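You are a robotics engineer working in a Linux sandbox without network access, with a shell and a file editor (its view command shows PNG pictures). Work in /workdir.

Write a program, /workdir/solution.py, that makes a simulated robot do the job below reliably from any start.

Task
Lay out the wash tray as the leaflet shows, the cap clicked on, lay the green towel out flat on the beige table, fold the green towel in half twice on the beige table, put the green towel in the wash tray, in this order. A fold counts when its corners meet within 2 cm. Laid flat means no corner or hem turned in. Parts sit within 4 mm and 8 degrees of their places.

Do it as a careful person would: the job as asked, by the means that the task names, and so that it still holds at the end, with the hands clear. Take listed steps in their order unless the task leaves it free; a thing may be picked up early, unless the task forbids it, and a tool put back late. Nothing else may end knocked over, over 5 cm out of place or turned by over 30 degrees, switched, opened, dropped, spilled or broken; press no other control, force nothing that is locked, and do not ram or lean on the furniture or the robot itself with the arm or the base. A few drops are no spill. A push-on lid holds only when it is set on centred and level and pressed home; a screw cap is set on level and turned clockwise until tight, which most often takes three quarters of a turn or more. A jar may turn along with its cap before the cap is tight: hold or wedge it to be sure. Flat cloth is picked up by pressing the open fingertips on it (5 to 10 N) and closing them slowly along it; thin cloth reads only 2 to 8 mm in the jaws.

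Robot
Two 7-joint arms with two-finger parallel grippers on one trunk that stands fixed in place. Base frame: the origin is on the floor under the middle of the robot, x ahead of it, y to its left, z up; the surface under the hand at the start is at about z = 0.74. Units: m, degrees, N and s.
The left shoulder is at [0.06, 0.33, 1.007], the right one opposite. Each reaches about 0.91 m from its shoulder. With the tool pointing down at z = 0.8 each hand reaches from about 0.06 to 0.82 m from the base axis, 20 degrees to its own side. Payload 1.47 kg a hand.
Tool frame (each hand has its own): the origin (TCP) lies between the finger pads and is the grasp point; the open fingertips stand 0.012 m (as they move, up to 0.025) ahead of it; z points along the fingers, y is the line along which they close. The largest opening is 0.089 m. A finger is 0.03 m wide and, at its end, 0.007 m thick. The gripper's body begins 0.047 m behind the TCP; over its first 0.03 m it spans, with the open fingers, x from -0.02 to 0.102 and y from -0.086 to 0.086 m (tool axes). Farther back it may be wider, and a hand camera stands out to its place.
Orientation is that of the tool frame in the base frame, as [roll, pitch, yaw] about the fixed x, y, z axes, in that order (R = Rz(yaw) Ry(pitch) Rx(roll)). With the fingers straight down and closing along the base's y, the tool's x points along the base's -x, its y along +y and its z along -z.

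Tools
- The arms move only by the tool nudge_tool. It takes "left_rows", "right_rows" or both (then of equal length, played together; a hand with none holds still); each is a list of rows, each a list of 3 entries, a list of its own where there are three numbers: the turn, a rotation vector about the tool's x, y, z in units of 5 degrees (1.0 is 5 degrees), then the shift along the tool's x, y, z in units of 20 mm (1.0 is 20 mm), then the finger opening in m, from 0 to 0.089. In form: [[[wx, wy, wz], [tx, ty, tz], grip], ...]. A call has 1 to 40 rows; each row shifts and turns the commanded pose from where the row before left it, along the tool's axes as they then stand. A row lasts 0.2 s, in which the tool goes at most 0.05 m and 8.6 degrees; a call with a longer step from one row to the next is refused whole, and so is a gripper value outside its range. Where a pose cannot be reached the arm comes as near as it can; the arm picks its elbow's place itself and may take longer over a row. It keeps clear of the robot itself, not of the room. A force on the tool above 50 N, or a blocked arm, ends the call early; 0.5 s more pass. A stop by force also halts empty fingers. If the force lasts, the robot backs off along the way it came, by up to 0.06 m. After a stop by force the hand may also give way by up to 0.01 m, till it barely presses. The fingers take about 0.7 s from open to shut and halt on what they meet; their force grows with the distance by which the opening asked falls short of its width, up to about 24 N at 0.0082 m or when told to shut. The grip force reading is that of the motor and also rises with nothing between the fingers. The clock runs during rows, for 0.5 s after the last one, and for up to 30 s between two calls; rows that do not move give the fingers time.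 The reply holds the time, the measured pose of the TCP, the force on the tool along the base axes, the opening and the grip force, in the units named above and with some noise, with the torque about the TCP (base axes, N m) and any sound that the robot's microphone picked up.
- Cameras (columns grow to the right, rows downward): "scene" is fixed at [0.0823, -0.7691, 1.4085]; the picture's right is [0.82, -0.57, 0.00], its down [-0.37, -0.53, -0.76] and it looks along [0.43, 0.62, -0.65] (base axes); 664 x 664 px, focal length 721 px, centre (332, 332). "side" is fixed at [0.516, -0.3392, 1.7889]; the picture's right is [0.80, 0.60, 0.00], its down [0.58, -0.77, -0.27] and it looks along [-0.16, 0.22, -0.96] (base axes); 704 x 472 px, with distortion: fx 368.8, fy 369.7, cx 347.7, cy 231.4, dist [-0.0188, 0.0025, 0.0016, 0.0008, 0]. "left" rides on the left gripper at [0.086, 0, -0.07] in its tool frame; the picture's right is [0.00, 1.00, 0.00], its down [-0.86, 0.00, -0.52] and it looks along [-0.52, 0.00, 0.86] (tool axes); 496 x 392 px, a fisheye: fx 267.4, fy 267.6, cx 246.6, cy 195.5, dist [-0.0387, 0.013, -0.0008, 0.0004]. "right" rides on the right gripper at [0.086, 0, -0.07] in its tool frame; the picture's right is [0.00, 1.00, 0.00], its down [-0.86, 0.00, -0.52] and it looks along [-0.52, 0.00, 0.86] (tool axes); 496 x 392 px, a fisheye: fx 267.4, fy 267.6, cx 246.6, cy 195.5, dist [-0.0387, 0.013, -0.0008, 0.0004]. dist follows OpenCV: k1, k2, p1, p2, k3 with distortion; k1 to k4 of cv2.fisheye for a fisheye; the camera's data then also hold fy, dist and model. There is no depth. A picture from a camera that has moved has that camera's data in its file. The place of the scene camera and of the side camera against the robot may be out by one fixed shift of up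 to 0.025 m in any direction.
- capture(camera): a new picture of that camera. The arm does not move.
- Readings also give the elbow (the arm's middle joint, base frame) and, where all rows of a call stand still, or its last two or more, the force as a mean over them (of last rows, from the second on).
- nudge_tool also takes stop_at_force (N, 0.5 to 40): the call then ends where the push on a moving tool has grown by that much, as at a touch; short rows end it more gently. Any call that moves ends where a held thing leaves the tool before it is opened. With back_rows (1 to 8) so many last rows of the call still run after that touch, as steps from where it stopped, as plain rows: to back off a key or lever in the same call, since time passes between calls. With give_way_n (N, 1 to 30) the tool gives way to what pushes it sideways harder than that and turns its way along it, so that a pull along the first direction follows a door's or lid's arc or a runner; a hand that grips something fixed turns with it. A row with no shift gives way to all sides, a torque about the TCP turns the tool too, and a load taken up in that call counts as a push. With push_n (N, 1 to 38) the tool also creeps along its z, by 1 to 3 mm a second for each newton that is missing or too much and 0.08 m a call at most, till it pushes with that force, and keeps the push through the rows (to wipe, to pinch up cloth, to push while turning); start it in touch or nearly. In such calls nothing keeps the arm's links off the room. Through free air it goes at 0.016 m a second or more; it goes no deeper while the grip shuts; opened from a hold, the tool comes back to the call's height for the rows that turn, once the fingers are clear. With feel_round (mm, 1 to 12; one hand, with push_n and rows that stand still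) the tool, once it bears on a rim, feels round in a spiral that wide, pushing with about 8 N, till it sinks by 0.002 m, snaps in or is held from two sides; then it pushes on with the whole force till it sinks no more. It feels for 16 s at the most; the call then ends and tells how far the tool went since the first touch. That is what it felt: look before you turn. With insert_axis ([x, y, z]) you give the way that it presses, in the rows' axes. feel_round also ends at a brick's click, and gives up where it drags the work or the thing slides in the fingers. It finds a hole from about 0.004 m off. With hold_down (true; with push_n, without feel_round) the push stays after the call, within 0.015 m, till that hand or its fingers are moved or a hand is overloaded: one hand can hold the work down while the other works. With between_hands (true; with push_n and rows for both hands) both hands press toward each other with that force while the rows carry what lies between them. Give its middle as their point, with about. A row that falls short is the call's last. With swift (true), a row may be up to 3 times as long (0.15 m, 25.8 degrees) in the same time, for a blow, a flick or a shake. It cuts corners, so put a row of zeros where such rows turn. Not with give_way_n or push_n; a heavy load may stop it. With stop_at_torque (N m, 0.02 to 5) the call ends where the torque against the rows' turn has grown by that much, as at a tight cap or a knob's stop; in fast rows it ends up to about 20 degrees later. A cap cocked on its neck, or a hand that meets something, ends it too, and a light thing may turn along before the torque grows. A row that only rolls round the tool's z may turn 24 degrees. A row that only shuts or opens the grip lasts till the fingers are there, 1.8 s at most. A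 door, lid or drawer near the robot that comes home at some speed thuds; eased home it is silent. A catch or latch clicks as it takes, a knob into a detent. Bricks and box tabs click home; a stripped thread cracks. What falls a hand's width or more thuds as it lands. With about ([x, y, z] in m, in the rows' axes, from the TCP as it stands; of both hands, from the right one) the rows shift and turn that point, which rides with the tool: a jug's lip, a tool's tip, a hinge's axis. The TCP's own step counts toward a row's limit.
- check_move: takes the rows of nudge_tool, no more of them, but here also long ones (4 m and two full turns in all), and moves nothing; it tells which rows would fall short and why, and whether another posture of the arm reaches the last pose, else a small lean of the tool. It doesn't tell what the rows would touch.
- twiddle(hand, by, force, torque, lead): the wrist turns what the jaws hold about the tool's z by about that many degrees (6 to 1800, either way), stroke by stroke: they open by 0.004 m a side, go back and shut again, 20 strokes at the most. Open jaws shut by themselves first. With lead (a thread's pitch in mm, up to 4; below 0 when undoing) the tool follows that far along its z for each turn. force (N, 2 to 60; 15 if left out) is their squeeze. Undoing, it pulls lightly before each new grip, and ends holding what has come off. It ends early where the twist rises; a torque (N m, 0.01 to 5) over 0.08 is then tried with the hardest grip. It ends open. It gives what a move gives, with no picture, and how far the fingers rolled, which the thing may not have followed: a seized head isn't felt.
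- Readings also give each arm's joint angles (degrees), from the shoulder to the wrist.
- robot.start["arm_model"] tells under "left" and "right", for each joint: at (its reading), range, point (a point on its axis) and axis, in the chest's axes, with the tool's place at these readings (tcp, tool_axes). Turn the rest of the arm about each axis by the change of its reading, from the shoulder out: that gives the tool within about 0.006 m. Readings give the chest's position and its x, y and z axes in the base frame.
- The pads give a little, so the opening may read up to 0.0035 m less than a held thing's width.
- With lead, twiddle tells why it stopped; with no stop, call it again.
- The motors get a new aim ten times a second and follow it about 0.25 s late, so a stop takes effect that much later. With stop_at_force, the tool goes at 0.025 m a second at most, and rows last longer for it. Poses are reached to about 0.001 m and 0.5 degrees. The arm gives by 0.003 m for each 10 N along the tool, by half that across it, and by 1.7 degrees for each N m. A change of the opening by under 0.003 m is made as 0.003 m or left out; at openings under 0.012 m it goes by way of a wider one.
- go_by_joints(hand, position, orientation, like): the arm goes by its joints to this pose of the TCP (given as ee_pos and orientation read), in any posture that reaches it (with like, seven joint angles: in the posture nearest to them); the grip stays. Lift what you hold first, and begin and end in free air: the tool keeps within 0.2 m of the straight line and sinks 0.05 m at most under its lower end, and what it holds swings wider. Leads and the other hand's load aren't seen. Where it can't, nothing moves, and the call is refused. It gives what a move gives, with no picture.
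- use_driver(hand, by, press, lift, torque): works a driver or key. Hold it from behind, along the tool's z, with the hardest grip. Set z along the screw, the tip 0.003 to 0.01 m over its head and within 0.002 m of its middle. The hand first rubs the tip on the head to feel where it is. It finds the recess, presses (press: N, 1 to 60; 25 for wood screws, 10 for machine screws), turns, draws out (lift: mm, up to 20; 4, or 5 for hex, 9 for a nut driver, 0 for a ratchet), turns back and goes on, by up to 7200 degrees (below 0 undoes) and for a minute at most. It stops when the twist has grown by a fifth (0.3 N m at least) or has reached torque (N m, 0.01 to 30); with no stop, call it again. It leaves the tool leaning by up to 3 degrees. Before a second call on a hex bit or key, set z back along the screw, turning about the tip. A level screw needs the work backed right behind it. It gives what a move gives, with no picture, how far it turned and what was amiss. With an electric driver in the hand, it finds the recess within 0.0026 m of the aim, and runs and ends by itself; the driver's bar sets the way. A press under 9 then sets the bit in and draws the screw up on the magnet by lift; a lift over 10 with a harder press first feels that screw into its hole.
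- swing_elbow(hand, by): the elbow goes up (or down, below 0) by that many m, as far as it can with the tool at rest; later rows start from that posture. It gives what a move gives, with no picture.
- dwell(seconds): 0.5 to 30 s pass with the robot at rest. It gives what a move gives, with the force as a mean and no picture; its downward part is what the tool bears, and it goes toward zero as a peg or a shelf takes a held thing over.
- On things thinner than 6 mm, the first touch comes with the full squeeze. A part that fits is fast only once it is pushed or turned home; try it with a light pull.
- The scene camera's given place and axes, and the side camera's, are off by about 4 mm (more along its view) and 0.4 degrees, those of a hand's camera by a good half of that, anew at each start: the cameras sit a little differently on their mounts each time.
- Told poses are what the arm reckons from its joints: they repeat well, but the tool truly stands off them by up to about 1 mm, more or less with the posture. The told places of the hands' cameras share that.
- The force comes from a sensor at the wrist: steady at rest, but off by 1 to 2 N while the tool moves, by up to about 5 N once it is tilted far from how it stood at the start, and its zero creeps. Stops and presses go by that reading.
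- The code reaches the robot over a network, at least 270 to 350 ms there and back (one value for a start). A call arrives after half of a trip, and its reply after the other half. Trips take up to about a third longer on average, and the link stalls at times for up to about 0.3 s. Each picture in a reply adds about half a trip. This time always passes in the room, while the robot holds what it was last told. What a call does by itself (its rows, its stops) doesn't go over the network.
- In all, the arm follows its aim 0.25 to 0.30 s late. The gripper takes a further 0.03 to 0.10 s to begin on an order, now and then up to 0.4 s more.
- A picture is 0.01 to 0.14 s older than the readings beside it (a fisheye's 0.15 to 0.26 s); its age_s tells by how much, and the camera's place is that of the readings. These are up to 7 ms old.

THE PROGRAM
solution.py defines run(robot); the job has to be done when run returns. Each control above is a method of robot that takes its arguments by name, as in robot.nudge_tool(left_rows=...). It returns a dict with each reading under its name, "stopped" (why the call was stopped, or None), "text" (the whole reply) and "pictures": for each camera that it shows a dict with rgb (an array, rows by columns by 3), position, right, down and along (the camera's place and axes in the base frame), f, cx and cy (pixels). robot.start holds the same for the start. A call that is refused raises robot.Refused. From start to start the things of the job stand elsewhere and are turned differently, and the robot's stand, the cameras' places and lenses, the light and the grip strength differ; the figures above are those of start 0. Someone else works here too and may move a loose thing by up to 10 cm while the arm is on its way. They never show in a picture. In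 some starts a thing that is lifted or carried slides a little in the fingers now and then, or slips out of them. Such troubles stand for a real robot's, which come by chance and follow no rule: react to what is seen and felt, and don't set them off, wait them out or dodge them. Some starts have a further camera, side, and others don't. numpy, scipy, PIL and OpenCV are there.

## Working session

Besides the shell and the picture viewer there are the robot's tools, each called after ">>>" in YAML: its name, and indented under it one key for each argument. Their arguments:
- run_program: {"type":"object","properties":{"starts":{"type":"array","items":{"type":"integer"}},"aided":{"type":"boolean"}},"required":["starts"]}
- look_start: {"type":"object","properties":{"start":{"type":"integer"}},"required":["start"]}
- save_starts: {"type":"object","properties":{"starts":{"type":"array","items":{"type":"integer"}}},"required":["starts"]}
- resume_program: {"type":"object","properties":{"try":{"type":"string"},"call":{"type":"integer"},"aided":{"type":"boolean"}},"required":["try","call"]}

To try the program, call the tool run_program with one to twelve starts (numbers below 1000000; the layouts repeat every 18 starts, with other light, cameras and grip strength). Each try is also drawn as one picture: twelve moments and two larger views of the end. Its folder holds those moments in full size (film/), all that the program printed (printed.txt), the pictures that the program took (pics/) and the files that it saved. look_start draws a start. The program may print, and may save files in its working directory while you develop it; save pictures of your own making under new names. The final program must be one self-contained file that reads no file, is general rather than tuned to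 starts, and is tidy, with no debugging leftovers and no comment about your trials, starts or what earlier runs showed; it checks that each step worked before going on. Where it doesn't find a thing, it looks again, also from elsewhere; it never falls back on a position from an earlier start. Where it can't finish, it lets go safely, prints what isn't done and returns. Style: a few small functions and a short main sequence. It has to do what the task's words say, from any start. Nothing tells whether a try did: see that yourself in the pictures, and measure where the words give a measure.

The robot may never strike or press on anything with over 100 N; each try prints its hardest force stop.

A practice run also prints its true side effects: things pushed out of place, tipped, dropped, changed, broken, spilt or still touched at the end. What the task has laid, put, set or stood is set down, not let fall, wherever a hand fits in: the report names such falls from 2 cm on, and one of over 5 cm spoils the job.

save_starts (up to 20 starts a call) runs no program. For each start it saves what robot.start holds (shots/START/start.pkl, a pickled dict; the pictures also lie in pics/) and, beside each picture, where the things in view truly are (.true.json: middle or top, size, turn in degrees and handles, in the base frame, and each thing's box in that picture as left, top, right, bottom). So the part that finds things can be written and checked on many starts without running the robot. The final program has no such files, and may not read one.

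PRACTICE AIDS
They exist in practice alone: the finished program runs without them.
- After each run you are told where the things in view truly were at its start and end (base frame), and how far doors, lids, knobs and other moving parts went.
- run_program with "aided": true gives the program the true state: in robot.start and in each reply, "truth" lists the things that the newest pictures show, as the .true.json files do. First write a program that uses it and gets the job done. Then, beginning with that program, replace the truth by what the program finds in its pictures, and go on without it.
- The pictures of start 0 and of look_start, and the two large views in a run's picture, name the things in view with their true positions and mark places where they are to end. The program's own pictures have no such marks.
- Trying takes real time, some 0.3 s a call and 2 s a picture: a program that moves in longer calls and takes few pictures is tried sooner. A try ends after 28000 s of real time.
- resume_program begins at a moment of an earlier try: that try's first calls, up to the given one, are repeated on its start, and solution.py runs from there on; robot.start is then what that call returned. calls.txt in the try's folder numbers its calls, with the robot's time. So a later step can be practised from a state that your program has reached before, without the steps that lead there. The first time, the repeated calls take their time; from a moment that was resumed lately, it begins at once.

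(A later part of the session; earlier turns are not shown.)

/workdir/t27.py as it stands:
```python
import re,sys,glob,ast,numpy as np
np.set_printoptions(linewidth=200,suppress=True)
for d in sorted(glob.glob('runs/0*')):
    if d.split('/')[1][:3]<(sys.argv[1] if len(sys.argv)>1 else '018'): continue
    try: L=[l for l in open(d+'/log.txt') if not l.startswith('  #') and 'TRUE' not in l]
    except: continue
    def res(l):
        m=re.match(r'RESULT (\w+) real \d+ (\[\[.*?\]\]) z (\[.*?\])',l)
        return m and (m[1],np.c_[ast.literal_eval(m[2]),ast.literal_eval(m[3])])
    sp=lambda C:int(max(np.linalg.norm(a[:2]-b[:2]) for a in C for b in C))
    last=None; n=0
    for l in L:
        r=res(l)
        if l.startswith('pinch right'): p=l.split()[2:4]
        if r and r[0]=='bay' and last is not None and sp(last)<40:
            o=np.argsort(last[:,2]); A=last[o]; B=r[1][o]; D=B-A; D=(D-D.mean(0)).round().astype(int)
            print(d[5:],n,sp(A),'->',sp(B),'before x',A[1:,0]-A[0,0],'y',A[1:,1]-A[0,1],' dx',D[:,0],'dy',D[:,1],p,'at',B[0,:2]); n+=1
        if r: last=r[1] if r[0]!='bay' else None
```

>>> run_program:
  starts: [96,97,98,99,100,101,102,103,104,105,106,107]
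  aided: true

```text
start 96: the program ran to its end; ended at 789 s after 345 calls; force stops 0; side effects: none; picture: runs/034_start96/film.png
truly, at the start (base frame, m): white soap dish middle [0.426, -0.109, 0.749], turned 92.0 degrees; pink soap middle [0.644, 0.076, 0.753], turned -88.0 degrees; orange hand scrubber middle [0.634, 0.272, 0.755], turned -44.0 degrees; yellow lotion bottle middle [0.532, 0.16, 0.793], turned -123.0 degrees; white push cap middle [0.753, 0.149, 0.751], turned 32.0 degrees; green towel middle [0.342, 0.091, 0.764], its own corners [[0.348, 0.079, 0.743], [0.287, -0.012, 0.75], [0.323, 0.163, 0.743], [0.471, 0.044, 0.745]], 24% lying open; beige table top [0.547, 0.233, 0.74], turned 90.0 degrees; wash tray top [0.351, -0.34, 0.746], turned 90.0 degrees; pink fridge bottle middle [0.445, 0.31, 0.815], turned 90.0 degrees; pink fridge bottle middle [0.54, 0.31, 0.815], turned 90.0 degrees; wash tray middle [0.395, -0.34, 0.754], turned -90.0 degrees; steel brush cup middle [0.35, 0.3, 0.77], turned -90.0 degrees; pink fridge bottle middle [0.54, 0.4, 0.815], turned 90.0 degrees; short bottle brush middle [0.272, 0.345, 0.806], turned -90.0 degrees; small yellow funnel middle [0.35, 0.39, 0.775], turned 90.0 degrees; small yellow funnel middle [0.445, 0.4, 0.775], turned 90.0 degrees
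truly, at the end (base frame, m): white soap dish middle [0.503, -0.255, 0.769], turned 90.0 degrees; pink soap middle [0.504, -0.255, 0.777], turned -90.0 degrees; orange hand scrubber middle [0.504, -0.348, 0.773], turned 90.0 degrees; yellow lotion bottle middle [0.503, -0.43, 0.801], turned -93.0 degrees; white push cap middle [0.503, -0.43, 0.853], turned 119.0 degrees; green towel middle [0.349, -0.314, 0.759], its own corners [[0.287, -0.203, 0.749], [0.285, -0.224, 0.755], [0.288, -0.22, 0.761], [0.29, -0.234, 0.773]], 26% lying open; beige table top [0.547, 0.233, 0.74], turned 90.0 degrees; wash tray top [0.352, -0.339, 0.746], turned 90.0 degrees; pink fridge bottle middle [0.445, 0.31, 0.815], turned 90.0 degrees; pink fridge bottle middle [0.54, 0.4, 0.815], turned 90.0 degrees; black funnel peg middle [0.295, 0.475, 0.795], turned -90.0 degrees; short bottle brush middle [0.272, 0.345, 0.806], turned -90.0 degrees; small yellow funnel middle [0.35, 0.39, 0.775], turned 90.0 degrees; pink fridge bottle middle [0.54, 0.31, 0.815], turned 90.0 degrees; steel brush cup middle [0.35, 0.308, 0.77], turned -83.0 degrees; small yellow funnel middle [0.445, 0.4, 0.775], turned 90.0 degrees

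start 97: the program ran to its end; ended at 795 s after 342 calls; force stops 0; side effects: none; picture: runs/034_start97/film.png
truly, at the start (base frame, m): white soap dish middle [0.632, 0.001, 0.749], turned -94.0 degrees; pink soap middle [0.657, 0.109, 0.753], turned 75.0 degrees; orange hand scrubber middle [0.783, 0.158, 0.755], turned 164.0 degrees; yellow lotion bottle middle [0.68, 0.238, 0.793], turned 89.0 degrees; white push cap middle [0.755, 0.363, 0.751], turned 0.0 degrees; green towel middle [0.418, 0.208, 0.763], its own corners [[0.423, 0.192, 0.743], [0.358, 0.104, 0.751], [0.387, 0.301, 0.743], [0.531, 0.151, 0.747]], 25% lying open; beige table top [0.648, 0.332, 0.74], turned 90.0 degrees; wash tray top [0.451, -0.24, 0.746], turned 90.0 degrees; pink fridge bottle middle [0.545, 0.41, 0.815], turned 90.0 degrees; steel brush cup middle [0.45, 0.4, 0.77], turned -90.0 degrees; short bottle brush middle [0.372, 0.445, 0.806], turned -90.0 degrees; pink fridge bottle middle [0.64, 0.41, 0.815], turned 90.0 degrees; small yellow funnel middle [0.45, 0.49, 0.775], turned 90.0 degrees; wash tray middle [0.495, -0.24, 0.754], turned -90.0 degrees; small yellow funnel middle [0.545, 0.5, 0.775], turned 90.0 degrees; pink fridge bottle middle [0.64, 0.5, 0.815], turned 90.0 degrees
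truly, at the end (base frame, m): white soap dish middle [0.601, -0.154, 0.769], turned -90.0 degrees; pink soap middle [0.6, -0.155, 0.777], turned 91.0 degrees; orange hand scrubber middle [0.603, -0.249, 0.773], turned -90.0 degrees; yellow lotion bottle middle [0.602, -0.33, 0.801], turned -87.0 degrees; white push cap middle [0.602, -0.33, 0.853], turned 141.0 degrees; green towel middle [0.445, -0.224, 0.759], its own corners [[0.38, -0.132, 0.749], [0.376, -0.131, 0.755], [0.385, -0.125, 0.765], [0.376, -0.14, 0.772]], 26% lying open; beige table top [0.648, 0.332, 0.74], turned 90.0 degrees; wash tray top [0.451, -0.24, 0.746], turned 90.0 degrees; short bottle brush middle [0.372, 0.445, 0.806], turned -90.0 degrees; pink fridge bottle middle [0.545, 0.41, 0.815], turned 90.0 degrees; steel brush cup middle [0.45, 0.4, 0.77], turned -90.0 degrees; small yellow funnel middle [0.45, 0.49, 0.775], turned 90.0 degrees; black funnel peg middle [0.395, 0.575, 0.795], turned -90.0 degrees; pink fridge bottle middle [0.64, 0.41, 0.815], turned 90.0 degrees; black funnel peg middle [0.395, 0.63, 0.795], turned -90.0 degrees; small yellow funnel middle [0.545, 0.5, 0.775], turned 90.0 degrees

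start 98: the program ran to its end; ended at 890 s after 401 calls; force stops 0; side effects: none; picture: runs/034_start98/film.png
truly, at the start (base frame, m): white soap dish middle [0.613, -0.126, 0.749], turned -86.0 degrees; pink soap middle [0.651, 0.224, 0.753], turned 96.0 degrees; orange hand scrubber middle [0.502, -0.085, 0.755], turned -26.0 degrees; yellow lotion bottle middle [0.631, 0.126, 0.793], turned -151.0 degrees; white push cap middle [0.731, 0.064, 0.751], turned 82.0 degrees; green towel middle [0.374, 0.087, 0.766], its own corners [[0.378, 0.074, 0.743], [0.318, -0.015, 0.749], [0.366, 0.163, 0.743], [0.482, 0.036, 0.743]], 23% lying open; beige table top [0.597, 0.233, 0.74], turned 90.0 degrees; wash tray top [0.401, -0.34, 0.746], turned 90.0 degrees; wash tray middle [0.445, -0.34, 0.754], turned -90.0 degrees; pink fridge bottle middle [0.495, 0.31, 0.815], turned 90.0 degrees; wash tray leaflet middle [0.8, -0.28, 0.873], turned -90.0 degrees; pink fridge bottle middle [0.59, 0.31, 0.815], turned 90.0 degrees; steel brush cup middle [0.4, 0.3, 0.77], turned -90.0 degrees; short bottle brush middle [0.322, 0.345, 0.806], turned -90.0 degrees; pink fridge bottle middle [0.59, 0.4, 0.815], turned 90.0 degrees; small yellow funnel middle [0.4, 0.39, 0.775], turned 90.0 degrees
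truly, at the end (base frame, m): white soap dish middle [0.549, -0.255, 0.769], turned -90.0 degrees; pink soap middle [0.549, -0.254, 0.777], turned 90.0 degrees; orange hand scrubber middle [0.552, -0.349, 0.773], turned 90.0 degrees; yellow lotion bottle middle [0.55, -0.43, 0.801], turned -91.0 degrees; white push cap middle [0.55, -0.43, 0.853], turned -98.0 degrees; green towel middle [0.401, -0.328, 0.76], its own corners [[0.331, -0.241, 0.749], [0.342, -0.244, 0.755], [0.338, -0.228, 0.758], [0.33, -0.241, 0.772]], 27% lying open; beige table top [0.597, 0.233, 0.74], turned 90.0 degrees; wash tray top [0.401, -0.34, 0.746], turned 90.0 degrees; pink fridge bottle middle [0.495, 0.31, 0.815], turned 90.0 degrees; short bottle brush middle [0.322, 0.345, 0.806], turned -90.0 degrees; black funnel peg middle [0.345, 0.475, 0.795], turned -90.0 degrees; small yellow funnel middle [0.4, 0.39, 0.775], turned 90.0 degrees; black funnel peg middle [0.345, 0.53, 0.795], turned -90.0 degrees; steel brush cup middle [0.4, 0.3, 0.77], turned -90.0 degrees; pink fridge bottle middle [0.59, 0.4, 0.815], turned 90.0 degrees; small yellow funnel middle [0.495, 0.4, 0.775], turned 90.0 degrees

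start 99: the program ran to its end; ended at 803 s after 372 calls; force stops 0; side effects: none; picture: runs/034_start99/film.png
truly, at the start (base frame, m): white soap dish middle [0.704, -0.003, 0.749], turned -134.0 degrees; pink soap middle [0.568, -0.092, 0.753], turned -21.0 degrees; orange hand scrubber middle [0.559, 0.031, 0.755], turned 121.0 degrees; yellow lotion bottle middle [0.66, 0.244, 0.793], turned -1.0 degrees; white push cap middle [0.661, 0.149, 0.751], turned 12.0 degrees; green towel middle [0.363, 0.024, 0.764], its own corners [[0.367, 0.01, 0.743], [0.303, -0.077, 0.751], [0.331, 0.104, 0.743], [0.48, -0.028, 0.743]], 24% lying open; beige table top [0.547, 0.183, 0.74], turned 90.0 degrees; wash tray top [0.351, -0.39, 0.746], turned 90.0 degrees; pink fridge bottle middle [0.445, 0.26, 0.815], turned 90.0 degrees; pink fridge bottle middle [0.54, 0.26, 0.815], turned 90.0 degrees; pink fridge bottle middle [0.54, 0.35, 0.815], turned 90.0 degrees; steel brush cup middle [0.35, 0.25, 0.77], turned -90.0 degrees; short bottle brush middle [0.272, 0.295, 0.806], turned -90.0 degrees; small yellow funnel middle [0.445, 0.35, 0.775], turned 90.0 degrees; small yellow funnel middle [0.35, 0.34, 0.775], turned 90.0 degrees; black funnel peg middle [0.295, 0.425, 0.795], turned -90.0 degrees
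truly, at the end (base frame, m): white soap dish middle [0.501, -0.304, 0.769], turned -90.0 degrees; pink soap middle [0.501, -0.305, 0.777], turned -90.0 degrees; orange hand scrubber middle [0.502, -0.398, 0.773], turned 89.0 degrees; yellow lotion bottle middle [0.501, -0.479, 0.801], turned -90.0 degrees; white push cap middle [0.501, -0.479, 0.853], turned 174.0 degrees; green towel middle [0.347, -0.375, 0.759], its own corners [[0.296, -0.273, 0.749], [0.285, -0.275, 0.752], [0.286, -0.277, 0.766], [0.29, -0.288, 0.77]], 26% lying open; beige table top [0.547, 0.183, 0.74], turned 90.0 degrees; wash tray top [0.351, -0.39, 0.746], turned 90.0 degrees; pink fridge bottle middle [0.445, 0.26, 0.815], turned 90.0 degrees; black funnel peg middle [0.295, 0.425, 0.795], turned -90.0 degrees; pink fridge bottle middle [0.54, 0.35, 0.815], turned 90.0 degrees; small yellow funnel middle [0.35, 0.34, 0.775], turned 90.0 degrees; short bottle brush middle [0.272, 0.295, 0.806], turned -90.0 degrees; small yellow funnel middle [0.445, 0.35, 0.775], turned 90.0 degrees; pink fridge bottle middle [0.54, 0.26, 0.815], turned 90.0 degrees; wash tray middle [0.395, -0.39, 0.754], turned -90.0 degrees

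start 100: the program ran to its end; ended at 998 s after 409 calls; force stops 0; side effects: none; picture: runs/034_start100/film.png
truly, at the start (base frame, m): white soap dish middle [0.714, -0.108, 0.749], turned 102.0 degrees; pink soap middle [0.508, -0.226, 0.753], turned -38.0 degrees; orange hand scrubber middle [0.723, 0.006, 0.755], turned 20.0 degrees; yellow lotion bottle middle [0.635, 0.049, 0.793], turned -127.0 degrees; white push cap middle [0.628, 0.138, 0.751], turned -99.0 degrees; green towel middle [0.428, 0.0, 0.766], its own corners [[0.427, -0.013, 0.743], [0.365, -0.095, 0.755], [0.425, 0.071, 0.743], [0.538, -0.047, 0.743]], 21% lying open; beige table top [0.597, 0.133, 0.74], turned 90.0 degrees; wash tray top [0.401, -0.44, 0.746], turned 90.0 degrees; pink fridge bottle middle [0.59, 0.21, 0.815], turned 90.0 degrees; pink fridge bottle middle [0.495, 0.21, 0.815], turned 90.0 degrees; pink fridge bottle middle [0.59, 0.3, 0.815], turned 90.0 degrees; small yellow funnel middle [0.495, 0.3, 0.775], turned 90.0 degrees; steel brush cup middle [0.4, 0.2, 0.77], turned -90.0 degrees; small yellow funnel middle [0.4, 0.29, 0.775], turned 90.0 degrees; wash tray leaflet middle [0.769, -0.394, 0.873], turned -92.0 degrees; wash tray middle [0.445, -0.44, 0.754], turned -90.0 degrees
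truly, at the end (base frame, m): white soap dish middle [0.551, -0.354, 0.769], turned 90.0 degrees; pink soap middle [0.551, -0.356, 0.777], turned -89.0 degrees; orange hand scrubber middle [0.553, -0.449, 0.773], turned 90.0 degrees; yellow lotion bottle middle [0.552, -0.529, 0.801], turned -96.0 degrees; white push cap middle [0.552, -0.529, 0.853], turned -76.0 degrees; green towel middle [0.395, -0.422, 0.76], its own corners [[0.333, -0.323, 0.763], [0.328, -0.338, 0.77], [0.333, -0.328, 0.749], [0.327, -0.331, 0.756]], 25% lying open; beige table top [0.597, 0.133, 0.74], turned 90.0 degrees; wash tray top [0.401, -0.44, 0.746], turned 90.0 degrees; black funnel peg middle [0.345, 0.375, 0.795], turned -90.0 degrees; black funnel peg middle [0.345, 0.43, 0.795], turned -90.0 degrees; small yellow funnel middle [0.4, 0.29, 0.775], turned 90.0 degrees; pink fridge bottle middle [0.495, 0.21, 0.815], turned 90.0 degrees; short bottle brush middle [0.322, 0.245, 0.806], turned -90.0 degrees; peg strip middle [0.345, 0.5, 0.75], turned -90.0 degrees; pink fridge bottle middle [0.59, 0.3, 0.815], turned 90.0 degrees; wash tray middle [0.446, -0.44, 0.754], turned -90.0 degrees

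start 101: the program ran to its end; ended at 833 s after 377 calls; force stops 0; side effects: none; picture: runs/034_start101/film.png
truly, at the start (base frame, m): white soap dish middle [0.502, -0.132, 0.749], turned -99.0 degrees; pink soap middle [0.658, 0.016, 0.753], turned -110.0 degrees; orange hand scrubber middle [0.798, 0.063, 0.755], turned 128.0 degrees; yellow lotion bottle middle [0.745, 0.203, 0.793], turned 105.0 degrees; white push cap middle [0.762, -0.02, 0.751], turned -54.0 degrees; green towel middle [0.443, 0.064, 0.765], its own corners [[0.426, 0.044, 0.743], [0.371, -0.03, 0.75], [0.455, 0.159, 0.743], [0.519, -0.002, 0.745]], 23% lying open; beige table top [0.647, 0.183, 0.74], turned 90.0 degrees; wash tray top [0.451, -0.39, 0.746], turned 90.0 degrees; pink fridge bottle middle [0.545, 0.26, 0.815], turned 90.0 degrees; pink fridge bottle middle [0.64, 0.26, 0.815], turned 90.0 degrees; pink fridge bottle middle [0.64, 0.35, 0.815], turned 90.0 degrees; small yellow funnel middle [0.545, 0.35, 0.775], turned 90.0 degrees; steel brush cup middle [0.45, 0.25, 0.77], turned -90.0 degrees; small yellow funnel middle [0.45, 0.34, 0.775], turned 90.0 degrees; short bottle brush middle [0.372, 0.295, 0.806], turned -90.0 degrees; black funnel peg middle [0.395, 0.425, 0.795], turned -90.0 degrees
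truly, at the end (base frame, m): white soap dish middle [0.599, -0.305, 0.769], turned -90.0 degrees; pink soap middle [0.599, -0.304, 0.777], turned -89.0 degrees; orange hand scrubber middle [0.601, -0.398, 0.773], turned 90.0 degrees; yellow lotion bottle middle [0.6, -0.481, 0.801], turned -89.0 degrees; white push cap middle [0.6, -0.481, 0.853], turned -68.0 degrees; green towel middle [0.44, -0.371, 0.759], its own corners [[0.38, -0.277, 0.749], [0.366, -0.28, 0.756], [0.371, -0.276, 0.762], [0.366, -0.291, 0.773]], 25% lying open; beige table top [0.647, 0.183, 0.74], turned 90.0 degrees; wash tray top [0.451, -0.39, 0.746], turned 90.0 degrees; black funnel peg middle [0.395, 0.425, 0.795], turned -90.0 degrees; black funnel peg middle [0.395, 0.48, 0.795], turned -90.0 degrees; short bottle brush middle [0.372, 0.295, 0.806], turned -90.0 degrees; white bottle peg middle [0.395, 0.54, 0.803], turned -90.0 degrees; small yellow funnel middle [0.45, 0.34, 0.775], turned 90.0 degrees; pink fridge bottle middle [0.545, 0.26, 0.815], turned 90.0 degrees; white bottle peg middle [0.395, 0.605, 0.803], turned -90.0 degrees; steel brush cup middle [0.45, 0.25, 0.77], turned -90.0 degrees

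start 102: the program ran to its end; ended at 886 s after 399 calls; force stops 0; side effects: none; picture: runs/034_start102/film.png
truly, at the start (base frame, m): white soap dish middle [0.538, 0.004, 0.749], turned -165.0 degrees; pink soap middle [0.68, 0.043, 0.753], turned -38.0 degrees; orange hand scrubber middle [0.556, 0.261, 0.755], turned 130.0 degrees; yellow lotion bottle middle [0.675, 0.171, 0.793], turned 89.0 degrees; white push cap middle [0.758, 0.261, 0.751], turned 71.0 degrees; green towel middle [0.426, 0.104, 0.764], its own corners [[0.425, 0.089, 0.743], [0.364, 0.004, 0.754], [0.385, 0.215, 0.743], [0.53, 0.055, 0.747]], 25% lying open; beige table top [0.597, 0.283, 0.74], turned 90.0 degrees; wash tray top [0.401, -0.29, 0.746], turned 90.0 degrees; pink fridge bottle middle [0.495, 0.36, 0.815], turned 90.0 degrees; wash tray middle [0.445, -0.29, 0.754], turned -90.0 degrees; steel brush cup middle [0.4, 0.35, 0.77], turned -90.0 degrees; pink fridge bottle middle [0.59, 0.36, 0.815], turned 90.0 degrees; short bottle brush middle [0.322, 0.395, 0.806], turned -90.0 degrees; wash tray leaflet middle [0.758, -0.235, 0.873], turned -93.0 degrees; small yellow funnel middle [0.4, 0.44, 0.775], turned 90.0 degrees; pink fridge bottle middle [0.59, 0.45, 0.815], turned 90.0 degrees
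truly, at the end (base frame, m): white soap dish middle [0.553, -0.206, 0.769], turned -90.0 degrees; pink soap middle [0.554, -0.206, 0.777], turned -89.0 degrees; orange hand scrubber middle [0.555, -0.3, 0.773], turned -90.0 degrees; yellow lotion bottle middle [0.555, -0.38, 0.801], turned -90.0 degrees; white push cap middle [0.555, -0.38, 0.853], turned -168.0 degrees; green towel middle [0.402, -0.276, 0.759], its own corners [[0.332, -0.187, 0.749], [0.333, -0.185, 0.755], [0.341, -0.179, 0.764], [0.339, -0.194, 0.774]], 25% lying open; beige table top [0.597, 0.283, 0.74], turned 90.0 degrees; wash tray top [0.404, -0.291, 0.746], turned 90.0 degrees; pink fridge bottle middle [0.495, 0.36, 0.815], turned 90.0 degrees; short bottle brush middle [0.322, 0.395, 0.806], turned -90.0 degrees; steel brush cup middle [0.4, 0.35, 0.77], turned -90.0 degrees; small yellow funnel middle [0.4, 0.44, 0.775], turned 90.0 degrees; black funnel peg middle [0.345, 0.525, 0.795], turned -90.0 degrees; pink fridge bottle middle [0.59, 0.36, 0.815], turned 90.0 degrees; pink fridge bottle middle [0.59, 0.45, 0.815], turned 90.0 degrees; black funnel peg middle [0.345, 0.58, 0.795], turned -90.0 degrees

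start 103: the program ran to its end; ended at 752 s after 331 calls; force stops 0; side effects: none; picture: runs/034_start103/film.png
truly, at the start (base frame, m): white soap dish middle [0.419, -0.151, 0.749], turned -121.0 degrees; pink soap middle [0.588, 0.092, 0.753], turned 10.0 degrees; orange hand scrubber middle [0.679, 0.201, 0.755], turned -15.0 degrees; yellow lotion bottle middle [0.621, -0.044, 0.793], turned 78.0 degrees; white push cap middle [0.713, -0.026, 0.751], turned 136.0 degrees; green towel middle [0.362, 0.037, 0.764], its own corners [[0.355, 0.019, 0.743], [0.259, -0.024, 0.75], [0.39, 0.126, 0.743], [0.437, -0.068, 0.744]], 25% lying open; beige table top [0.547, 0.183, 0.74], turned 90.0 degrees; wash tray top [0.351, -0.39, 0.746], turned 90.0 degrees; pink fridge bottle middle [0.445, 0.26, 0.815], turned 90.0 degrees; pink fridge bottle middle [0.54, 0.26, 0.815], turned 90.0 degrees; wash tray middle [0.395, -0.39, 0.754], turned -90.0 degrees; steel brush cup middle [0.35, 0.25, 0.77], turned -90.0 degrees; pink fridge bottle middle [0.54, 0.35, 0.815], turned 90.0 degrees; wash tray leaflet middle [0.721, -0.345, 0.873], turned -93.0 degrees; short bottle brush middle [0.272, 0.295, 0.806], turned -90.0 degrees; small yellow funnel middle [0.445, 0.35, 0.775], turned 90.0 degrees
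truly, at the end (base frame, m): white soap dish middle [0.501, -0.305, 0.769], turned -90.0 degrees; pink soap middle [0.502, -0.305, 0.777], turned -90.0 degrees; orange hand scrubber middle [0.503, -0.399, 0.773], turned -90.0 degrees; yellow lotion bottle middle [0.503, -0.48, 0.801], turned -88.0 degrees; white push cap middle [0.503, -0.48, 0.853], turned -133.0 degrees; green towel middle [0.35, -0.378, 0.76], its own corners [[0.29, -0.288, 0.749], [0.287, -0.288, 0.755], [0.29, -0.275, 0.762], [0.29, -0.289, 0.774]], 25% lying open; beige table top [0.547, 0.183, 0.74], turned 90.0 degrees; wash tray top [0.352, -0.391, 0.746], turned 90.0 degrees; pink fridge bottle middle [0.445, 0.26, 0.815], turned 90.0 degrees; black funnel peg middle [0.295, 0.425, 0.795], turned -90.0 degrees; pink fridge bottle middle [0.54, 0.35, 0.815], turned 90.0 degrees; black funnel peg middle [0.295, 0.48, 0.795], turned -90.0 degrees; small yellow funnel middle [0.35, 0.34, 0.775], turned 90.0 degrees; short bottle brush middle [0.272, 0.295, 0.806], turned -90.0 degrees; white bottle peg middle [0.295, 0.54, 0.803], turned -90.0 degrees; small yellow funnel middle [0.445, 0.35, 0.775], turned 90.0 degrees

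start 104: the program ran to its end; ended at 714 s after 318 calls; force stops 0; side effects: none; picture: runs/034_start104/film.png
truly, at the start (base frame, m): white soap dish middle [0.539, -0.11, 0.749], turned -116.0 degrees; pink soap middle [0.402, -0.113, 0.753], turned 111.0 degrees; orange hand scrubber middle [0.678, 0.038, 0.755], turned -28.0 degrees; yellow lotion bottle middle [0.557, 0.069, 0.793], turned -67.0 degrees; white push cap middle [0.756, 0.035, 0.751], turned 168.0 degrees; green towel middle [0.325, 0.017, 0.764], its own corners [[0.311, 0.0, 0.743], [0.271, -0.085, 0.749], [0.298, 0.132, 0.743], [0.43, -0.02, 0.748]], 24% lying open; beige table top [0.547, 0.183, 0.74], turned 90.0 degrees; wash tray top [0.351, -0.39, 0.746], turned 90.0 degrees; pink fridge bottle middle [0.445, 0.26, 0.815], turned 90.0 degrees; pink fridge bottle middle [0.54, 0.26, 0.815], turned 90.0 degrees; steel brush cup middle [0.35, 0.25, 0.77], turned -90.0 degrees; pink fridge bottle middle [0.54, 0.35, 0.815], turned 90.0 degrees; short bottle brush middle [0.272, 0.295, 0.806], turned -90.0 degrees; small yellow funnel middle [0.445, 0.35, 0.775], turned 90.0 degrees; small yellow funnel middle [0.35, 0.34, 0.775], turned 90.0 degrees; wash tray middle [0.395, -0.39, 0.754], turned -90.0 degrees
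truly, at the end (base frame, m): white soap dish middle [0.501, -0.305, 0.769], turned -90.0 degrees; pink soap middle [0.502, -0.305, 0.777], turned 90.0 degrees; orange hand scrubber middle [0.503, -0.398, 0.773], turned 90.0 degrees; yellow lotion bottle middle [0.502, -0.48, 0.801], turned -88.0 degrees; white push cap middle [0.502, -0.48, 0.853], turned -103.0 degrees; green towel middle [0.352, -0.383, 0.76], its own corners [[0.287, -0.28, 0.758], [0.279, -0.294, 0.767], [0.283, -0.299, 0.749], [0.287, -0.298, 0.754]], 26% lying open; beige table top [0.547, 0.183, 0.74], turned 90.0 degrees; wash tray top [0.351, -0.39, 0.746], turned 90.0 degrees; pink fridge bottle middle [0.443, 0.258, 0.815], turned 90.0 degrees; black funnel peg middle [0.295, 0.425, 0.795], turned -90.0 degrees; pink fridge bottle middle [0.54, 0.35, 0.815], turned 90.0 degrees; black funnel peg middle [0.295, 0.48, 0.795], turned -90.0 degrees; small yellow funnel middle [0.35, 0.34, 0.775], turned 90.0 degrees; small yellow funnel middle [0.43, 0.389, 0.775], turned 82.0 degrees; white bottle peg middle [0.295, 0.54, 0.803], turned -90.0 degrees; short bottle brush middle [0.272, 0.295, 0.806], turned -90.0 degrees

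start 105: the program ran to its end; ended at 1191 s after 488 calls; force stops 0; side effects: none; picture: runs/034_start105/film.png
truly, at the start (base frame, m): white soap dish middle [0.586, -0.116, 0.749], turned 8.0 degrees; pink soap middle [0.569, 0.136, 0.753], turned -162.0 degrees; orange hand scrubber middle [0.577, 0.042, 0.755], turned -90.0 degrees; yellow lotion bottle middle [0.713, 0.164, 0.793], turned -31.0 degrees; white push cap middle [0.44, 0.228, 0.751], turned -151.0 degrees; green towel middle [0.313, 0.087, 0.764], its own corners [[0.318, 0.073, 0.743], [0.255, -0.011, 0.754], [0.29, 0.169, 0.743], [0.43, 0.042, 0.743]], 22% lying open; beige table top [0.547, 0.233, 0.74], turned 90.0 degrees; wash tray top [0.351, -0.34, 0.746], turned 90.0 degrees; pink fridge bottle middle [0.445, 0.31, 0.815], turned 90.0 degrees; pink fridge bottle middle [0.54, 0.31, 0.815], turned 90.0 degrees; pink fridge bottle middle [0.54, 0.4, 0.815], turned 90.0 degrees; steel brush cup middle [0.35, 0.3, 0.77], turned -90.0 degrees; small yellow funnel middle [0.445, 0.4, 0.775], turned 90.0 degrees; small yellow funnel middle [0.35, 0.39, 0.775], turned 90.0 degrees; short bottle brush middle [0.272, 0.345, 0.806], turned -90.0 degrees; black funnel peg middle [0.295, 0.475, 0.795], turned -90.0 degrees
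truly, at the end (base frame, m): white soap dish middle [0.502, -0.253, 0.769], turned 90.0 degrees; pink soap middle [0.502, -0.253, 0.777], turned -89.0 degrees; orange hand scrubber middle [0.504, -0.346, 0.773], turned -90.0 degrees; yellow lotion bottle middle [0.502, -0.428, 0.801], turned -88.0 degrees; white push cap middle [0.502, -0.428, 0.853], turned 29.0 degrees; green towel middle [0.346, -0.324, 0.759], its own corners [[0.283, -0.229, 0.749], [0.277, -0.237, 0.759], [0.275, -0.23, 0.771], [0.277, -0.242, 0.773]], 25% lying open; beige table top [0.547, 0.233, 0.74], turned 90.0 degrees; wash tray top [0.352, -0.339, 0.746], turned 90.0 degrees; pink fridge bottle middle [0.445, 0.31, 0.815], turned 90.0 degrees; pink fridge bottle middle [0.54, 0.4, 0.815], turned 90.0 degrees; black funnel peg middle [0.295, 0.475, 0.795], turned -90.0 degrees; short bottle brush middle [0.272, 0.345, 0.806], turned -90.0 degrees; small yellow funnel middle [0.35, 0.39, 0.775], turned 90.0 degrees; pink fridge bottle middle [0.54, 0.31, 0.815], turned 90.0 degrees; small yellow funnel middle [0.445, 0.4, 0.775], turned 90.0 degrees; steel brush cup middle [0.35, 0.3, 0.77], turned -90.0 degrees

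start 106: the program ran to its end; ended at 779 s after 331 calls; force stops 0; side effects: none; picture: runs/034_start106/film.png
truly, at the start (base frame, m): white soap dish middle [0.442, -0.108, 0.749], turned -32.0 degrees; pink soap middle [0.567, -0.047, 0.753], turned 43.0 degrees; orange hand scrubber middle [0.739, 0.038, 0.755], turned -80.0 degrees; yellow lotion bottle middle [0.502, 0.183, 0.793], turned 4.0 degrees; white push cap middle [0.67, 0.219, 0.751], turned -155.0 degrees; green towel middle [0.352, 0.04, 0.766], its own corners [[0.343, 0.029, 0.743], [0.275, -0.041, 0.75], [0.377, 0.127, 0.743], [0.444, -0.034, 0.743]], 23% lying open; beige table top [0.547, 0.183, 0.74], turned 90.0 degrees; wash tray top [0.351, -0.39, 0.746], turned 90.0 degrees; pink fridge bottle middle [0.54, 0.26, 0.815], turned 90.0 degrees; pink fridge bottle middle [0.445, 0.26, 0.815], turned 90.0 degrees; pink fridge bottle middle [0.54, 0.35, 0.815], turned 90.0 degrees; wash tray leaflet middle [0.737, -0.279, 0.873], turned -92.0 degrees; steel brush cup middle [0.35, 0.25, 0.77], turned -90.0 degrees; small yellow funnel middle [0.445, 0.35, 0.775], turned 90.0 degrees; wash tray middle [0.395, -0.39, 0.754], turned -90.0 degrees; small yellow funnel middle [0.35, 0.34, 0.775], turned 90.0 degrees
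truly, at the end (base frame, m): white soap dish middle [0.501, -0.304, 0.769], turned -90.0 degrees; pink soap middle [0.502, -0.304, 0.777], turned 91.0 degrees; orange hand scrubber middle [0.503, -0.398, 0.773], turned -90.0 degrees; yellow lotion bottle middle [0.502, -0.48, 0.801], turned -93.0 degrees; white push cap middle [0.502, -0.48, 0.853], turned -68.0 degrees; green towel middle [0.351, -0.372, 0.76], its own corners [[0.286, -0.277, 0.749], [0.288, -0.279, 0.759], [0.293, -0.275, 0.764], [0.289, -0.287, 0.772]], 24% lying open; beige table top [0.547, 0.183, 0.74], turned 90.0 degrees; wash tray top [0.351, -0.39, 0.746], turned 90.0 degrees; pink fridge bottle middle [0.445, 0.26, 0.815], turned 90.0 degrees; black funnel peg middle [0.295, 0.425, 0.795], turned -90.0 degrees; pink fridge bottle middle [0.54, 0.35, 0.815], turned 90.0 degrees; black funnel peg middle [0.295, 0.48, 0.795], turned -90.0 degrees; small yellow funnel middle [0.35, 0.34, 0.775], turned 90.0 degrees; short bottle brush middle [0.272, 0.295, 0.806], turned -90.0 degrees; white bottle peg middle [0.295, 0.54, 0.803], turned -90.0 degrees; small yellow funnel middle [0.445, 0.35, 0.775], turned 90.0 degrees

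start 107: the program ran to its end; ended at 844 s after 386 calls; force stops 0; side effects: none; picture: runs/034_start107/film.png
truly, at the start (base frame, m): white soap dish middle [0.477, -0.015, 0.749], turned 143.0 degrees; pink soap middle [0.659, 0.322, 0.753], turned 48.0 degrees; orange hand scrubber middle [0.592, 0.107, 0.755], turned -120.0 degrees; yellow lotion bottle middle [0.744, 0.092, 0.793], turned -112.0 degrees; white push cap middle [0.56, 0.208, 0.751], turned -164.0 degrees; green towel middle [0.33, 0.128, 0.762], its own corners [[0.323, 0.107, 0.743], [0.254, 0.036, 0.751], [0.342, 0.224, 0.743], [0.435, 0.051, 0.744]], 26% lying open; beige table top [0.547, 0.282, 0.74], turned 90.0 degrees; wash tray top [0.351, -0.29, 0.746], turned 90.0 degrees; pink fridge bottle middle [0.445, 0.36, 0.815], turned 90.0 degrees; pink fridge bottle middle [0.54, 0.36, 0.815], turned 90.0 degrees; pink fridge bottle middle [0.54, 0.45, 0.815], turned 90.0 degrees; small yellow funnel middle [0.445, 0.45, 0.775], turned 90.0 degrees; steel brush cup middle [0.35, 0.35, 0.77], turned -90.0 degrees; small yellow funnel middle [0.35, 0.44, 0.775], turned 90.0 degrees; short bottle brush middle [0.272, 0.395, 0.806], turned -90.0 degrees; black funnel peg middle [0.295, 0.525, 0.795], turned -90.0 degrees
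truly, at the end (base frame, m): white soap dish middle [0.501, -0.206, 0.769], turned 90.0 degrees; pink soap middle [0.502, -0.207, 0.777], turned 90.0 degrees; orange hand scrubber middle [0.503, -0.298, 0.773], turned -90.0 degrees; yellow lotion bottle middle [0.503, -0.38, 0.801], turned -90.0 degrees; white push cap middle [0.503, -0.38, 0.853], turned -165.0 degrees; green towel middle [0.344, -0.272, 0.76], its own corners [[0.27, -0.182, 0.754], [0.276, -0.184, 0.749], [0.273, -0.193, 0.771], [0.276, -0.176, 0.762]], 25% lying open; beige table top [0.547, 0.282, 0.74], turned 90.0 degrees; wash tray top [0.352, -0.291, 0.746], turned 90.0 degrees; pink fridge bottle middle [0.445, 0.36, 0.815], turned 90.0 degrees; pink fridge bottle middle [0.54, 0.36, 0.815], turned 90.0 degrees; pink fridge bottle middle [0.54, 0.45, 0.815], turned 90.0 degrees; short bottle brush middle [0.272, 0.395, 0.806], turned -90.0 degrees; steel brush cup middle [0.35, 0.35, 0.77], turned -90.0 degrees; small yellow funnel middle [0.35, 0.44, 0.775], turned 90.0 degrees; black funnel peg middle [0.295, 0.525, 0.795], turned -90.0 degrees; small yellow funnel middle [0.445, 0.45, 0.775], turned 90.0 degrees
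```

```bash
cd /workdir; python3 t27.py 034 | cut -c1-140; python3 t26.py 034; python3 t28.py | grep 034_; grep -h "END real\|IN BAY\|not finished" runs/034*/log.txt | tr '\n' ' '
```

```text
034_start100 0 17 -> 15 before x [ -8  -5 -10] y [-5  8 -9]  dx [-3 -1  2  2] dy [ 0  2 -2  0] ['0.081', '0.016'] at [-113  110]
034_start101 0 21 -> 19 before x [-14 -12 -16] y [ -4   3 -14]  dx [-1 -1  2  1] dy [ 0  1 -2  0] ['0.081', '0.0152'] at [-114  113]
034_start102 0 17 -> 15 before x [1 7 5] y [ 3 11 -6]  dx [-1 -1  1  1] dy [ 1  0 -2  0] ['0.081', '0.016'] at [-116  103]
034_start103 0 15 -> 14 before x [-3 -2 -1] y [ 1 15  1]  dx [-1 -1  1  0] dy [ 1  0 -1 -1] ['0.081', '0.0159'] at [-106  102]
034_start104 0 17 -> 19 before x [ 1  2 -3] y [-5 12 -5]  dx [-1  2  1 -2] dy [-6  0  1  4] ['0.081', '0.0176'] at [-113   91]
034_start105 0 15 -> 14 before x [ -7 -11  -7] y [-11   0 -14]  dx [-1  0  2  0] dy [-1  2 -2  0] ['0.081', '0.0157'] at [-114  109]
034_start106 0 9 -> 12 before x [1 4 1] y [-2  4 -5]  dx [-2  0  2  0] dy [ 2  2  0 -3] ['0.081', '0.0148'] at [-110  112]
034_start107 0 17 -> 17 before x [-5 -4 -6] y [ 3 12 -5]  dx [-2 -2  2  2] dy [ 2  1 -2 -2] ['0.081', '0.0165'] at [-120  107]
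034_start96 0 16 -> 31 before x [5 5 9] y [ 3 16  1]  dx [ 4 -3  0 -2] dy [ 22  -2 -11 -10] ['0.081', '0.0151'] at [-111  136]
034_start97 0 18 -> 17 before x [-4  3 -7] y [ -3   5 -10]  dx [-1 -1  1  2] dy [-2  2  0  0] ['0.081', '0.0163'] at [-116  108]
034_start98 0 17 -> 16 before x [10  8  4] y [-3 14  3]  dx [ 1  2  0 -4] dy [ 1  1  0 -2] ['0.081', '0.0165'] at [-113   98]
034_start99 0 13 -> 16 before x [-12 -13  -5] y [-4 -4 -7]  dx [-1  0  2 -2] dy [ 2  4  2 -6] ['0.081', '0.0184'] at [-99 116]
l 034_start102 c 0 th10.9 grip [41 17] tail [3 17 16] bot [-1 -1] [-6 -2] arc [3 17 34] w [-39, -39, -39] end [-39 22 9] ERR [1 3]
l 034_start103 c 0 th 4.4 grip [42 17] tail [1 13 9] bot [11 4] [6 4] arc [2 14 26] w [-43, -43, -43] end [-43 21 8] ERR [-3 1]
l 034_start106 c 0 th 5.9 grip [41 18] tail [3 12 20] bot [4 0] [2 -1] arc [2 11 37] w [-35, -35, -35] end [-35 23 18] ERR [3 -3]
l 034_start98 c 0 th 4.4 grip [42 15] tail [1 14 6] bot [2 1] [2 1] arc [2 15 22] w [-25, -25, -25] end [-25 19 21] ERR [14 -6]
l 034_start101 c 7 th 6.7 grip [39 24] tail [3 13 1] bot [13 7] [7 6] arc [3 13 17] w [-61, -61, -61] end [-61 12 18] ERR [-13 -5]
l 034_start96 c 7 th 4.3 grip [39 20] tail [2 14 17] bot [16 6] [9 9] arc [2 15 33] w [-32, -32, -32] end [-32 28 15] ERR [5 1]
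l 034_start100 c12 th 6.1 grip [38 26] tail [0 17 15] bot [11 4] [4 3] arc [2 15 29] w [-52, -52, -52] end [-52 14 10] ERR [-7 -7]
l 034_start104 c12 th 6.7 grip [38 24] tail [2 21 11] bot [5 3] [2 2] arc [3 19 23] w [-34, -34, -34] end [-34 18 16] ERR [3 -6]
l 034_start97 c12 th 4.8 grip [41 26] tail [10 14 3] bot [6 5] [-3 3] arc [16 6 13] w [16, 4, -15] end [-53 10 6] ERR [-4 -3]
l 034_start105 c18 th 4.9 grip [39 26] tail [-1 9 5] bot [7 3] [6 2] arc [0 7 20] w [-46, -46, -46] end [-46 6 23] ERR [-3 -11]
l 034_start107 c21 th 4.9 grip [35 33] tail [-2 22 14] bot [6 3] [-4 1] arc [-1 20 26] w [-50, -50, -50] end [-50 22 16] ERR [-4 2]
l 034_start99 c21 th 4.7 grip [43 33] tail [14 22 3] bot [7 4] [4 4] arc [18 14 13] w [12, 2, -22] end [-54 18 3] ERR [-10 -5]
r 034_start100 c 0 th 4.8 grip [42 -23] tail [0 -22 6] bot [1 0] [0 0] arc [1 -22 23] w [-39, -39, -39] end [-39 -22 20] ERR [4 5]
r 034_start101 c 0 th 4.0 grip [39 -21] tail [0 -6 23] bot [-3 -1] [-5 -1] arc [0 -6 39] w [-40, -40, -40] end [-40 -16 9] ERR [1 13]
r 034_start102 c 0 th 8.1 grip [39 -26] tail [3 -23 13] bot [5 0] [4 0] arc [4 -23 28] w [-42, -42, -42] end [-42 -21 9] ERR [1 6]
r 034_start103 c 0 th 8.1 grip [39 -25] tail [4 -25 12] bot [-1 5] [-1 5] arc [5 -24 28] w [-43, -43, -43] end [-43 -21 9] ERR [-3 10]
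r 034_start104 c 0 th 5.9 grip [40 -23] tail [0 -20 10] bot [5 -2] [4 -2] arc [0 -20 23] w [-39, -39, -39] end [-39 -19 18] ERR [3 5]
r 034_start105 c 0 th 5.1 grip [39 -19] tail [2 -19 22] bot [7 -5] [7 -5] arc [2 -20 38] w [-48, -48, -48] end [-48 -25 5] ERR [-8 8]
r 034_start106 c 0 th 8.1 grip [37 -26] tail [1 -24 12] bot [3 0] [3 0] arc [2 -24 28] w [-39, -39, -39] end [-39 -22 9] ERR [0 8]
r 034_start107 c 0 th 7.3 grip [41 -18] tail [1 -16 9] bot [3 -2] [3 0] arc [2 -17 24] w [-35, -35, -35] end [-35 -17 24] ERR [3 10]
r 034_start96 c 0 th 5.2 grip [36 -21] tail [-2 -17 6] bot [-1 7] [3 9] arc [-1 -17 21] w [-44, -44, -44] end [-44 -12 12] ERR [-6 12]
r 034_start97 c 0 th 8.0 grip [36 -24] tail [3 -19 23] bot [0 0] [0 -1] arc [0 -14 40] w [-39, -39, -39] end [-39 -21 9] ERR [4 10]
r 034_start98 c 0 th 4.8 grip [39 -24] tail [-1 -21 6] bot [1 2] [1 2] arc [-1 -20 22] w [-41, -41, -41] end [-41 -17 10] ERR [1 13]
r 034_start99 c 0 th 7.2 grip [41 -22] tail [-2 -9 21] bot [0 -2] [1 -3] arc [-1 -10 35] w [-46, -46, -46] end [-46 -10 3] ERR [-9 20]
116 034_start104 80.4 th 0.0176 lag  -7.7 from crease 73 len0 188 skew 13 z 24.4 ys [0, -5, 12, -5]
116 034_start103 81.0 th 0.0159 lag   1.7 from crease 73 len0 189 skew 2 z 24.6 ys [0, 1, 15, 1]
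116 034_start107 80.7 th 0.0165 lag   3.0 from crease 73 len0 189 skew 18 z 25.0 ys [0, 3, 12, -5]
119 034_start98 80.7 th 0.0165 lag   1.3 from crease 73 len0 192 skew 1 z 24.9 ys [0, -3, 14, 3]
120 034_start105 81.3 th 0.0157 lag  -1.0 from crease 73 len0 192 skew 21 z 24.5 ys [0, -11, 0, -14]
120 034_start99 81.4 th 0.0184 lag   2.0 from crease 73 len0 193 skew 10 z 24.8 ys [0, -4, -4, -7]
120 034_start100 81.3 th 0.016 lag   0.7 from crease 73 len0 193 skew 6 z 24.3 ys [0, -5, 8, -9]
121 034_start96 81.2 th 0.0151 lag  29.7 from crease 74 len0 195 skew 2 z 24.5 ys [0, 3, 16, 1]
121 034_start102 81.2 th 0.016 lag   1.7 from crease 73 len0 194 skew 7 z 24.6 ys [0, 3, 11, -6]
123 034_start97 80.5 th 0.0163 lag  -2.7 from crease 73 len0 196 skew 11 z 24.6 ys [0, -3, 5, -10]
125 034_start101 81.3 th 0.0152 lag   0.3 from crease 73 len0 198 skew 9 z 24.5 ys [0, -4, 3, -14]
125 034_start106 81.0 th 0.0148 lag   2.3 from crease 73 len0 198 skew 5 z 24.6 ys [0, -2, 4, -5]
IN BAY True END real 2332 IN BAY True END real 1663 IN BAY True END real 1917 IN BAY True END real 1853 IN BAY True END real 1587 IN BAY True END real 3009 IN BAY True END real 1880 IN BAY True END real 1930 IN BAY True END real 1756 IN BAY True END real 1783 IN BAY True END real 1944 IN BAY True END real 1738 
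```

```bash
cd /workdir; grep -vE "TRUE" runs/034_start96/log.txt | cut -c1-220 | tail -62 | sed -E 's/ q\[[^]]*\]//g'
```

```text
  #309 703.2 (1.6) nudge  l [0.2788, 0.2347, 0.9608] F[0.1, 0.3, 0.3] g60.3/0 r [0.2539, -0.1098, 0.9595] F[-0.2, 0.3, -0.2] g60.0/0 
  #310 704.5 (1.5) nudge  l [0.2784, 0.235, 1.0095] F[-0.1, 0.0, 0.6] g60.3/0 
  #311 707.3 (3.0) go_by  l [0.3598, 0.4004, 1.1001] F[0.7, 0.1, 0.7] g60.3/0 
  #312 708.6 (1.3) nudge  r [0.2539, -0.1095, 1.0105] F[-0.2, 0.3, -0.1] g60.0/0 
  #313 711.7 (3.1) go_by  r [0.3602, 0.0363, 1.0805] F[-0.1, 0.2, -0.1] g60.0/0 
  #314 713.4 (1.5) nudge  r [0.3605, 0.0354, 1.0791] F[-0.1, 0.2, 0.2] g88.7/0 
  #315 capture right real 1541 took 2.1
RESULT see real 1541 [[-94, 596], [-89, 597], [-127, 210], [-121, 198]] z [3, 15, 12, 3] d01,12,23,30,02,13 [13, 388, 16, 398, 387, 400] 24 0.52
   SEEN area 0.54 crease 0.18 [([-128, 207], 84, 10), ([10, 183], 84, 4), ([42, 593], 93, 4), ([-94, 609], 91, 5)]
corners 1 -5 [array([0.1364, 0.1396]), array([0.4034, 0.4116]), np.float64(0.5415803713032932)] [(91, 5), (93, 4), (84, 10), (84, 4)]
corners 1 -5 [array([0.1364, 0.1396]), array([0.4034, 0.4116]), np.float64(0.5415803713032932)] [(91, 5), (93, 4), (84, 10), (84, 4)]
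  #316 719.5 (6.5) go_by  r [0.3597, -0.4004, 1.1] F[-0.2, 0.2, 0.1] g88.7/0 
fold {'left': (0, np.float64(-184.70925469435906))}
  #317 724.8 (5.1) go_by  l [0.3329, -0.1255, 1.0105] F[0.1, 0.0, 0.7] g60.3/0 
  #318 726.7 (2.1) nudge  l [0.333, -0.1249, 0.799] F[-0.1, -0.2, 0.6] g51.9/0 
  #319 729.4 (5.7) nudge {'stop_at_force': 5} l [0.3332, -0.1256, 0.7658] F[0.0, 0.5, 3.2] g52.5/0 STOP
  #320 731.6 (10.5) nudge {'push_n': 7} l [0.3349, -0.108, 0.7695] F[-0.5, -2.0, 6.9] g10.4/9 
  #321 732.9 (7.8) nudge  l [0.3348, -0.1033, 0.7705] F[0.3, -1.4, 5.1] g7.2/23 
pinch left 0.052 0.0072 22.6 0.03049999999999997
   PINCHED [[-97, 588, 3], [-92, 590, 15], [-120, 219, 32], [-97, 206, 3]] top 45 {'l': [-63, 236, 30]}
  #322 736.6 (17.7) nudge  l [0.3492, 0.0594, 0.9321] F[0.2, 0.3, 0.2] g6.7/22 
   TOP [[-97, 588, 3], [-92, 590, 15], [-109, 388, 197], [-86, 369, 165]] top 204 {'l': [-49, 398, 192]}
  #323 740.1 (16.8) nudge  l [0.3613, 0.2157, 0.7974] F[0.1, -0.1, 0.6] g7.2/22 
   ARC [[-98, 594, 3], [-93, 596, 16], [-97, 559, 64], [-81, 532, 29]] top 72 {'l': [-36, 555, 57]}
  #324 741.4 (6.0) nudge  l [0.3625, 0.231, 0.7972] F[-0.1, 0.3, 0.6] g40.3/0 
   WIPE [[-98, 594, 3], [-93, 596, 15], [-93, 597, 42], [-88, 588, 41]] top 51 {'l': [-35, 570, 57]}
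  #325 742.7 (4.8) nudge  l [0.3624, 0.242, 0.8059] F[0.3, -0.1, 0.8] g40.3/0 
   WIPE [[-98, 594, 3], [-93, 597, 8], [-93, 610, 13], [-89, 595, 29]] top 42 {'l': [-35, 581, 66]}
  #326 744.0 (2.1) nudge  l [0.3653, 0.2555, 0.8153] F[0.1, -0.4, 0.7] g37.1/0 
   WIPE [[-98, 594, 3], [-93, 597, 8], [-93, 610, 13], [-89, 595, 29]] top 42 {'l': [-32, 595, 75]}
  #327 745.6 (2.1) nudge  l [0.3644, 0.2553, 0.9761] F[0.0, 0.1, 0.7] g37.1/0 
  #328 746.7 (1.4) nudge  l [0.3651, 0.2549, 1.0098] F[0.0, -0.2, 0.7] g37.1/0 
  #329 751.3 (5.4) go_by  l [0.3602, 0.3999, 1.0997] F[0.2, 0.1, 0.8] g37.1/0 
  #330 756.7 (6.7) go_by  r [0.3596, 0.0362, 1.0802] F[-0.1, 0.0, -0.2] g88.7/0 
  #331 capture right real 1645 took 2.2
RESULT see real 1644 [[-98, 594], [-93, 597], [-93, 610], [-89, 595]] z [3, 8, 13, 29] d01,12,23,30,02,13 [7, 13, 22, 27, 19, 21] 42 0.28
   SEEN area 0.29 crease 0.19 [([-116, 400], 84, 5), ([31, 398], 93, 4), ([41, 607], 93, 2), ([-96, 620], 89, 5)]
corners 2 -3 [array([0.1374, 0.147 ]), array([0.2214, 0.2092]), np.float64(0.289840470193115)] [(89, 5), (93, 2), (84, 5), (93, 4)]
corners 2 -3 [array([0.1374, 0.147 ]), array([0.2214, 0.2092]), np.float64(0.289840470193115)] [(89, 5), (93, 2), (84, 5), (93, 4)]
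stow (0, np.float64(-184.06927520710963))
  #332 758.9 (2.1) go_by  r [0.3571, 0.0906, 1.0094] F[-0.1, 0.1, -0.3] g88.7/0 
  #333 760.8 (2.2) nudge  r [0.3572, 0.091, 0.8005] F[-0.1, 0.0, -0.1] g81.2/0 
  #334 763.5 (6.8) nudge {'stop_at_force': 5} r [0.3567, 0.0912, 0.7645] F[0.0, 0.3, 1.1] g81.2/0 STOP
  #335 766.6 (16.7) nudge {'push_n': 7} r [0.3608, 0.1213, 0.775] F[0.0, -2.8, 9.0] g15.7/22 
  #336 767.9 (8.3) nudge  r [0.3607, 0.1273, 0.7756] F[-0.4, -2.5, 7.4] g15.1/22 
pinch right 0.081 0.0151 21.6 0.035599999999999965
   PINCHED [[-91, 601, 3], [-86, 604, 8], [-84, 617, 12], [-82, 601, 29]] top 52 {'r': [-37, 466, 36]}
  #337 774.3 (36.6) nudge  r [0.3494, -0.3614, 0.7872] F[-0.5, 2.2, 5.5] g14.5/19 
  #338 775.6 (9.9) nudge  r [0.3494, -0.3616, 0.7874] F[-0.52, 2.42, 5.52] g13.9/19 
  #339 777.7 (11.7) nudge  r [0.3486, -0.3979, 0.7851] F[-0.2, 0.0, -0.1] g80.9/0 
  #340 780.0 (3.9) nudge  r [0.3498, -0.3985, 1.0104] F[-0.3, 0.2, 0.0] g80.9/0 
  #341 781.6 (2.2) go_by  r [0.3077, -0.2891, 1.0101] F[0.1, 0.1, 0.0] g80.9/0 
  #342 783.3 (1.8) nudge  r [0.3078, -0.2891, 1.0102] F[0.2, 0.1, -0.1] g88.7/0 
  #343 capture right real 1749 took 2.0
RESULT bay real 1749 [[-111, 136], [-113, 115], [-110, 119], [-108, 105]] z [9, 15, 21, 33] d01,12,23,30,02,13 [21, 7, 18, 39, 20, 21] 50 0.26
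   SEEN area 0.26 crease 0.32 [([-123, -70], 79, 6), ([22, -68], 90, 6), ([24, 120], 97, 4), ([-110, 136], 88, 3)]
corners 3 -2 [array([0.1346, 0.1445]), array([0.2058, 0.1881]), np.float64(0.2580464595577945)] [(88, 3), (97, 4), (79, 6), (90, 6)]
in bay -0.11988644737417885 0.023942889788802674 -0.06828016656021041 0.1337675373112937
IN BAY True
  #344 capture scene real 1752 took 2.1
  #345 788.9 (5.1) go_by  r [0.3602, -0.3997, 1.1001] F[0.1, 0.3, 0.1] g88.7/0 
END real 1756
```

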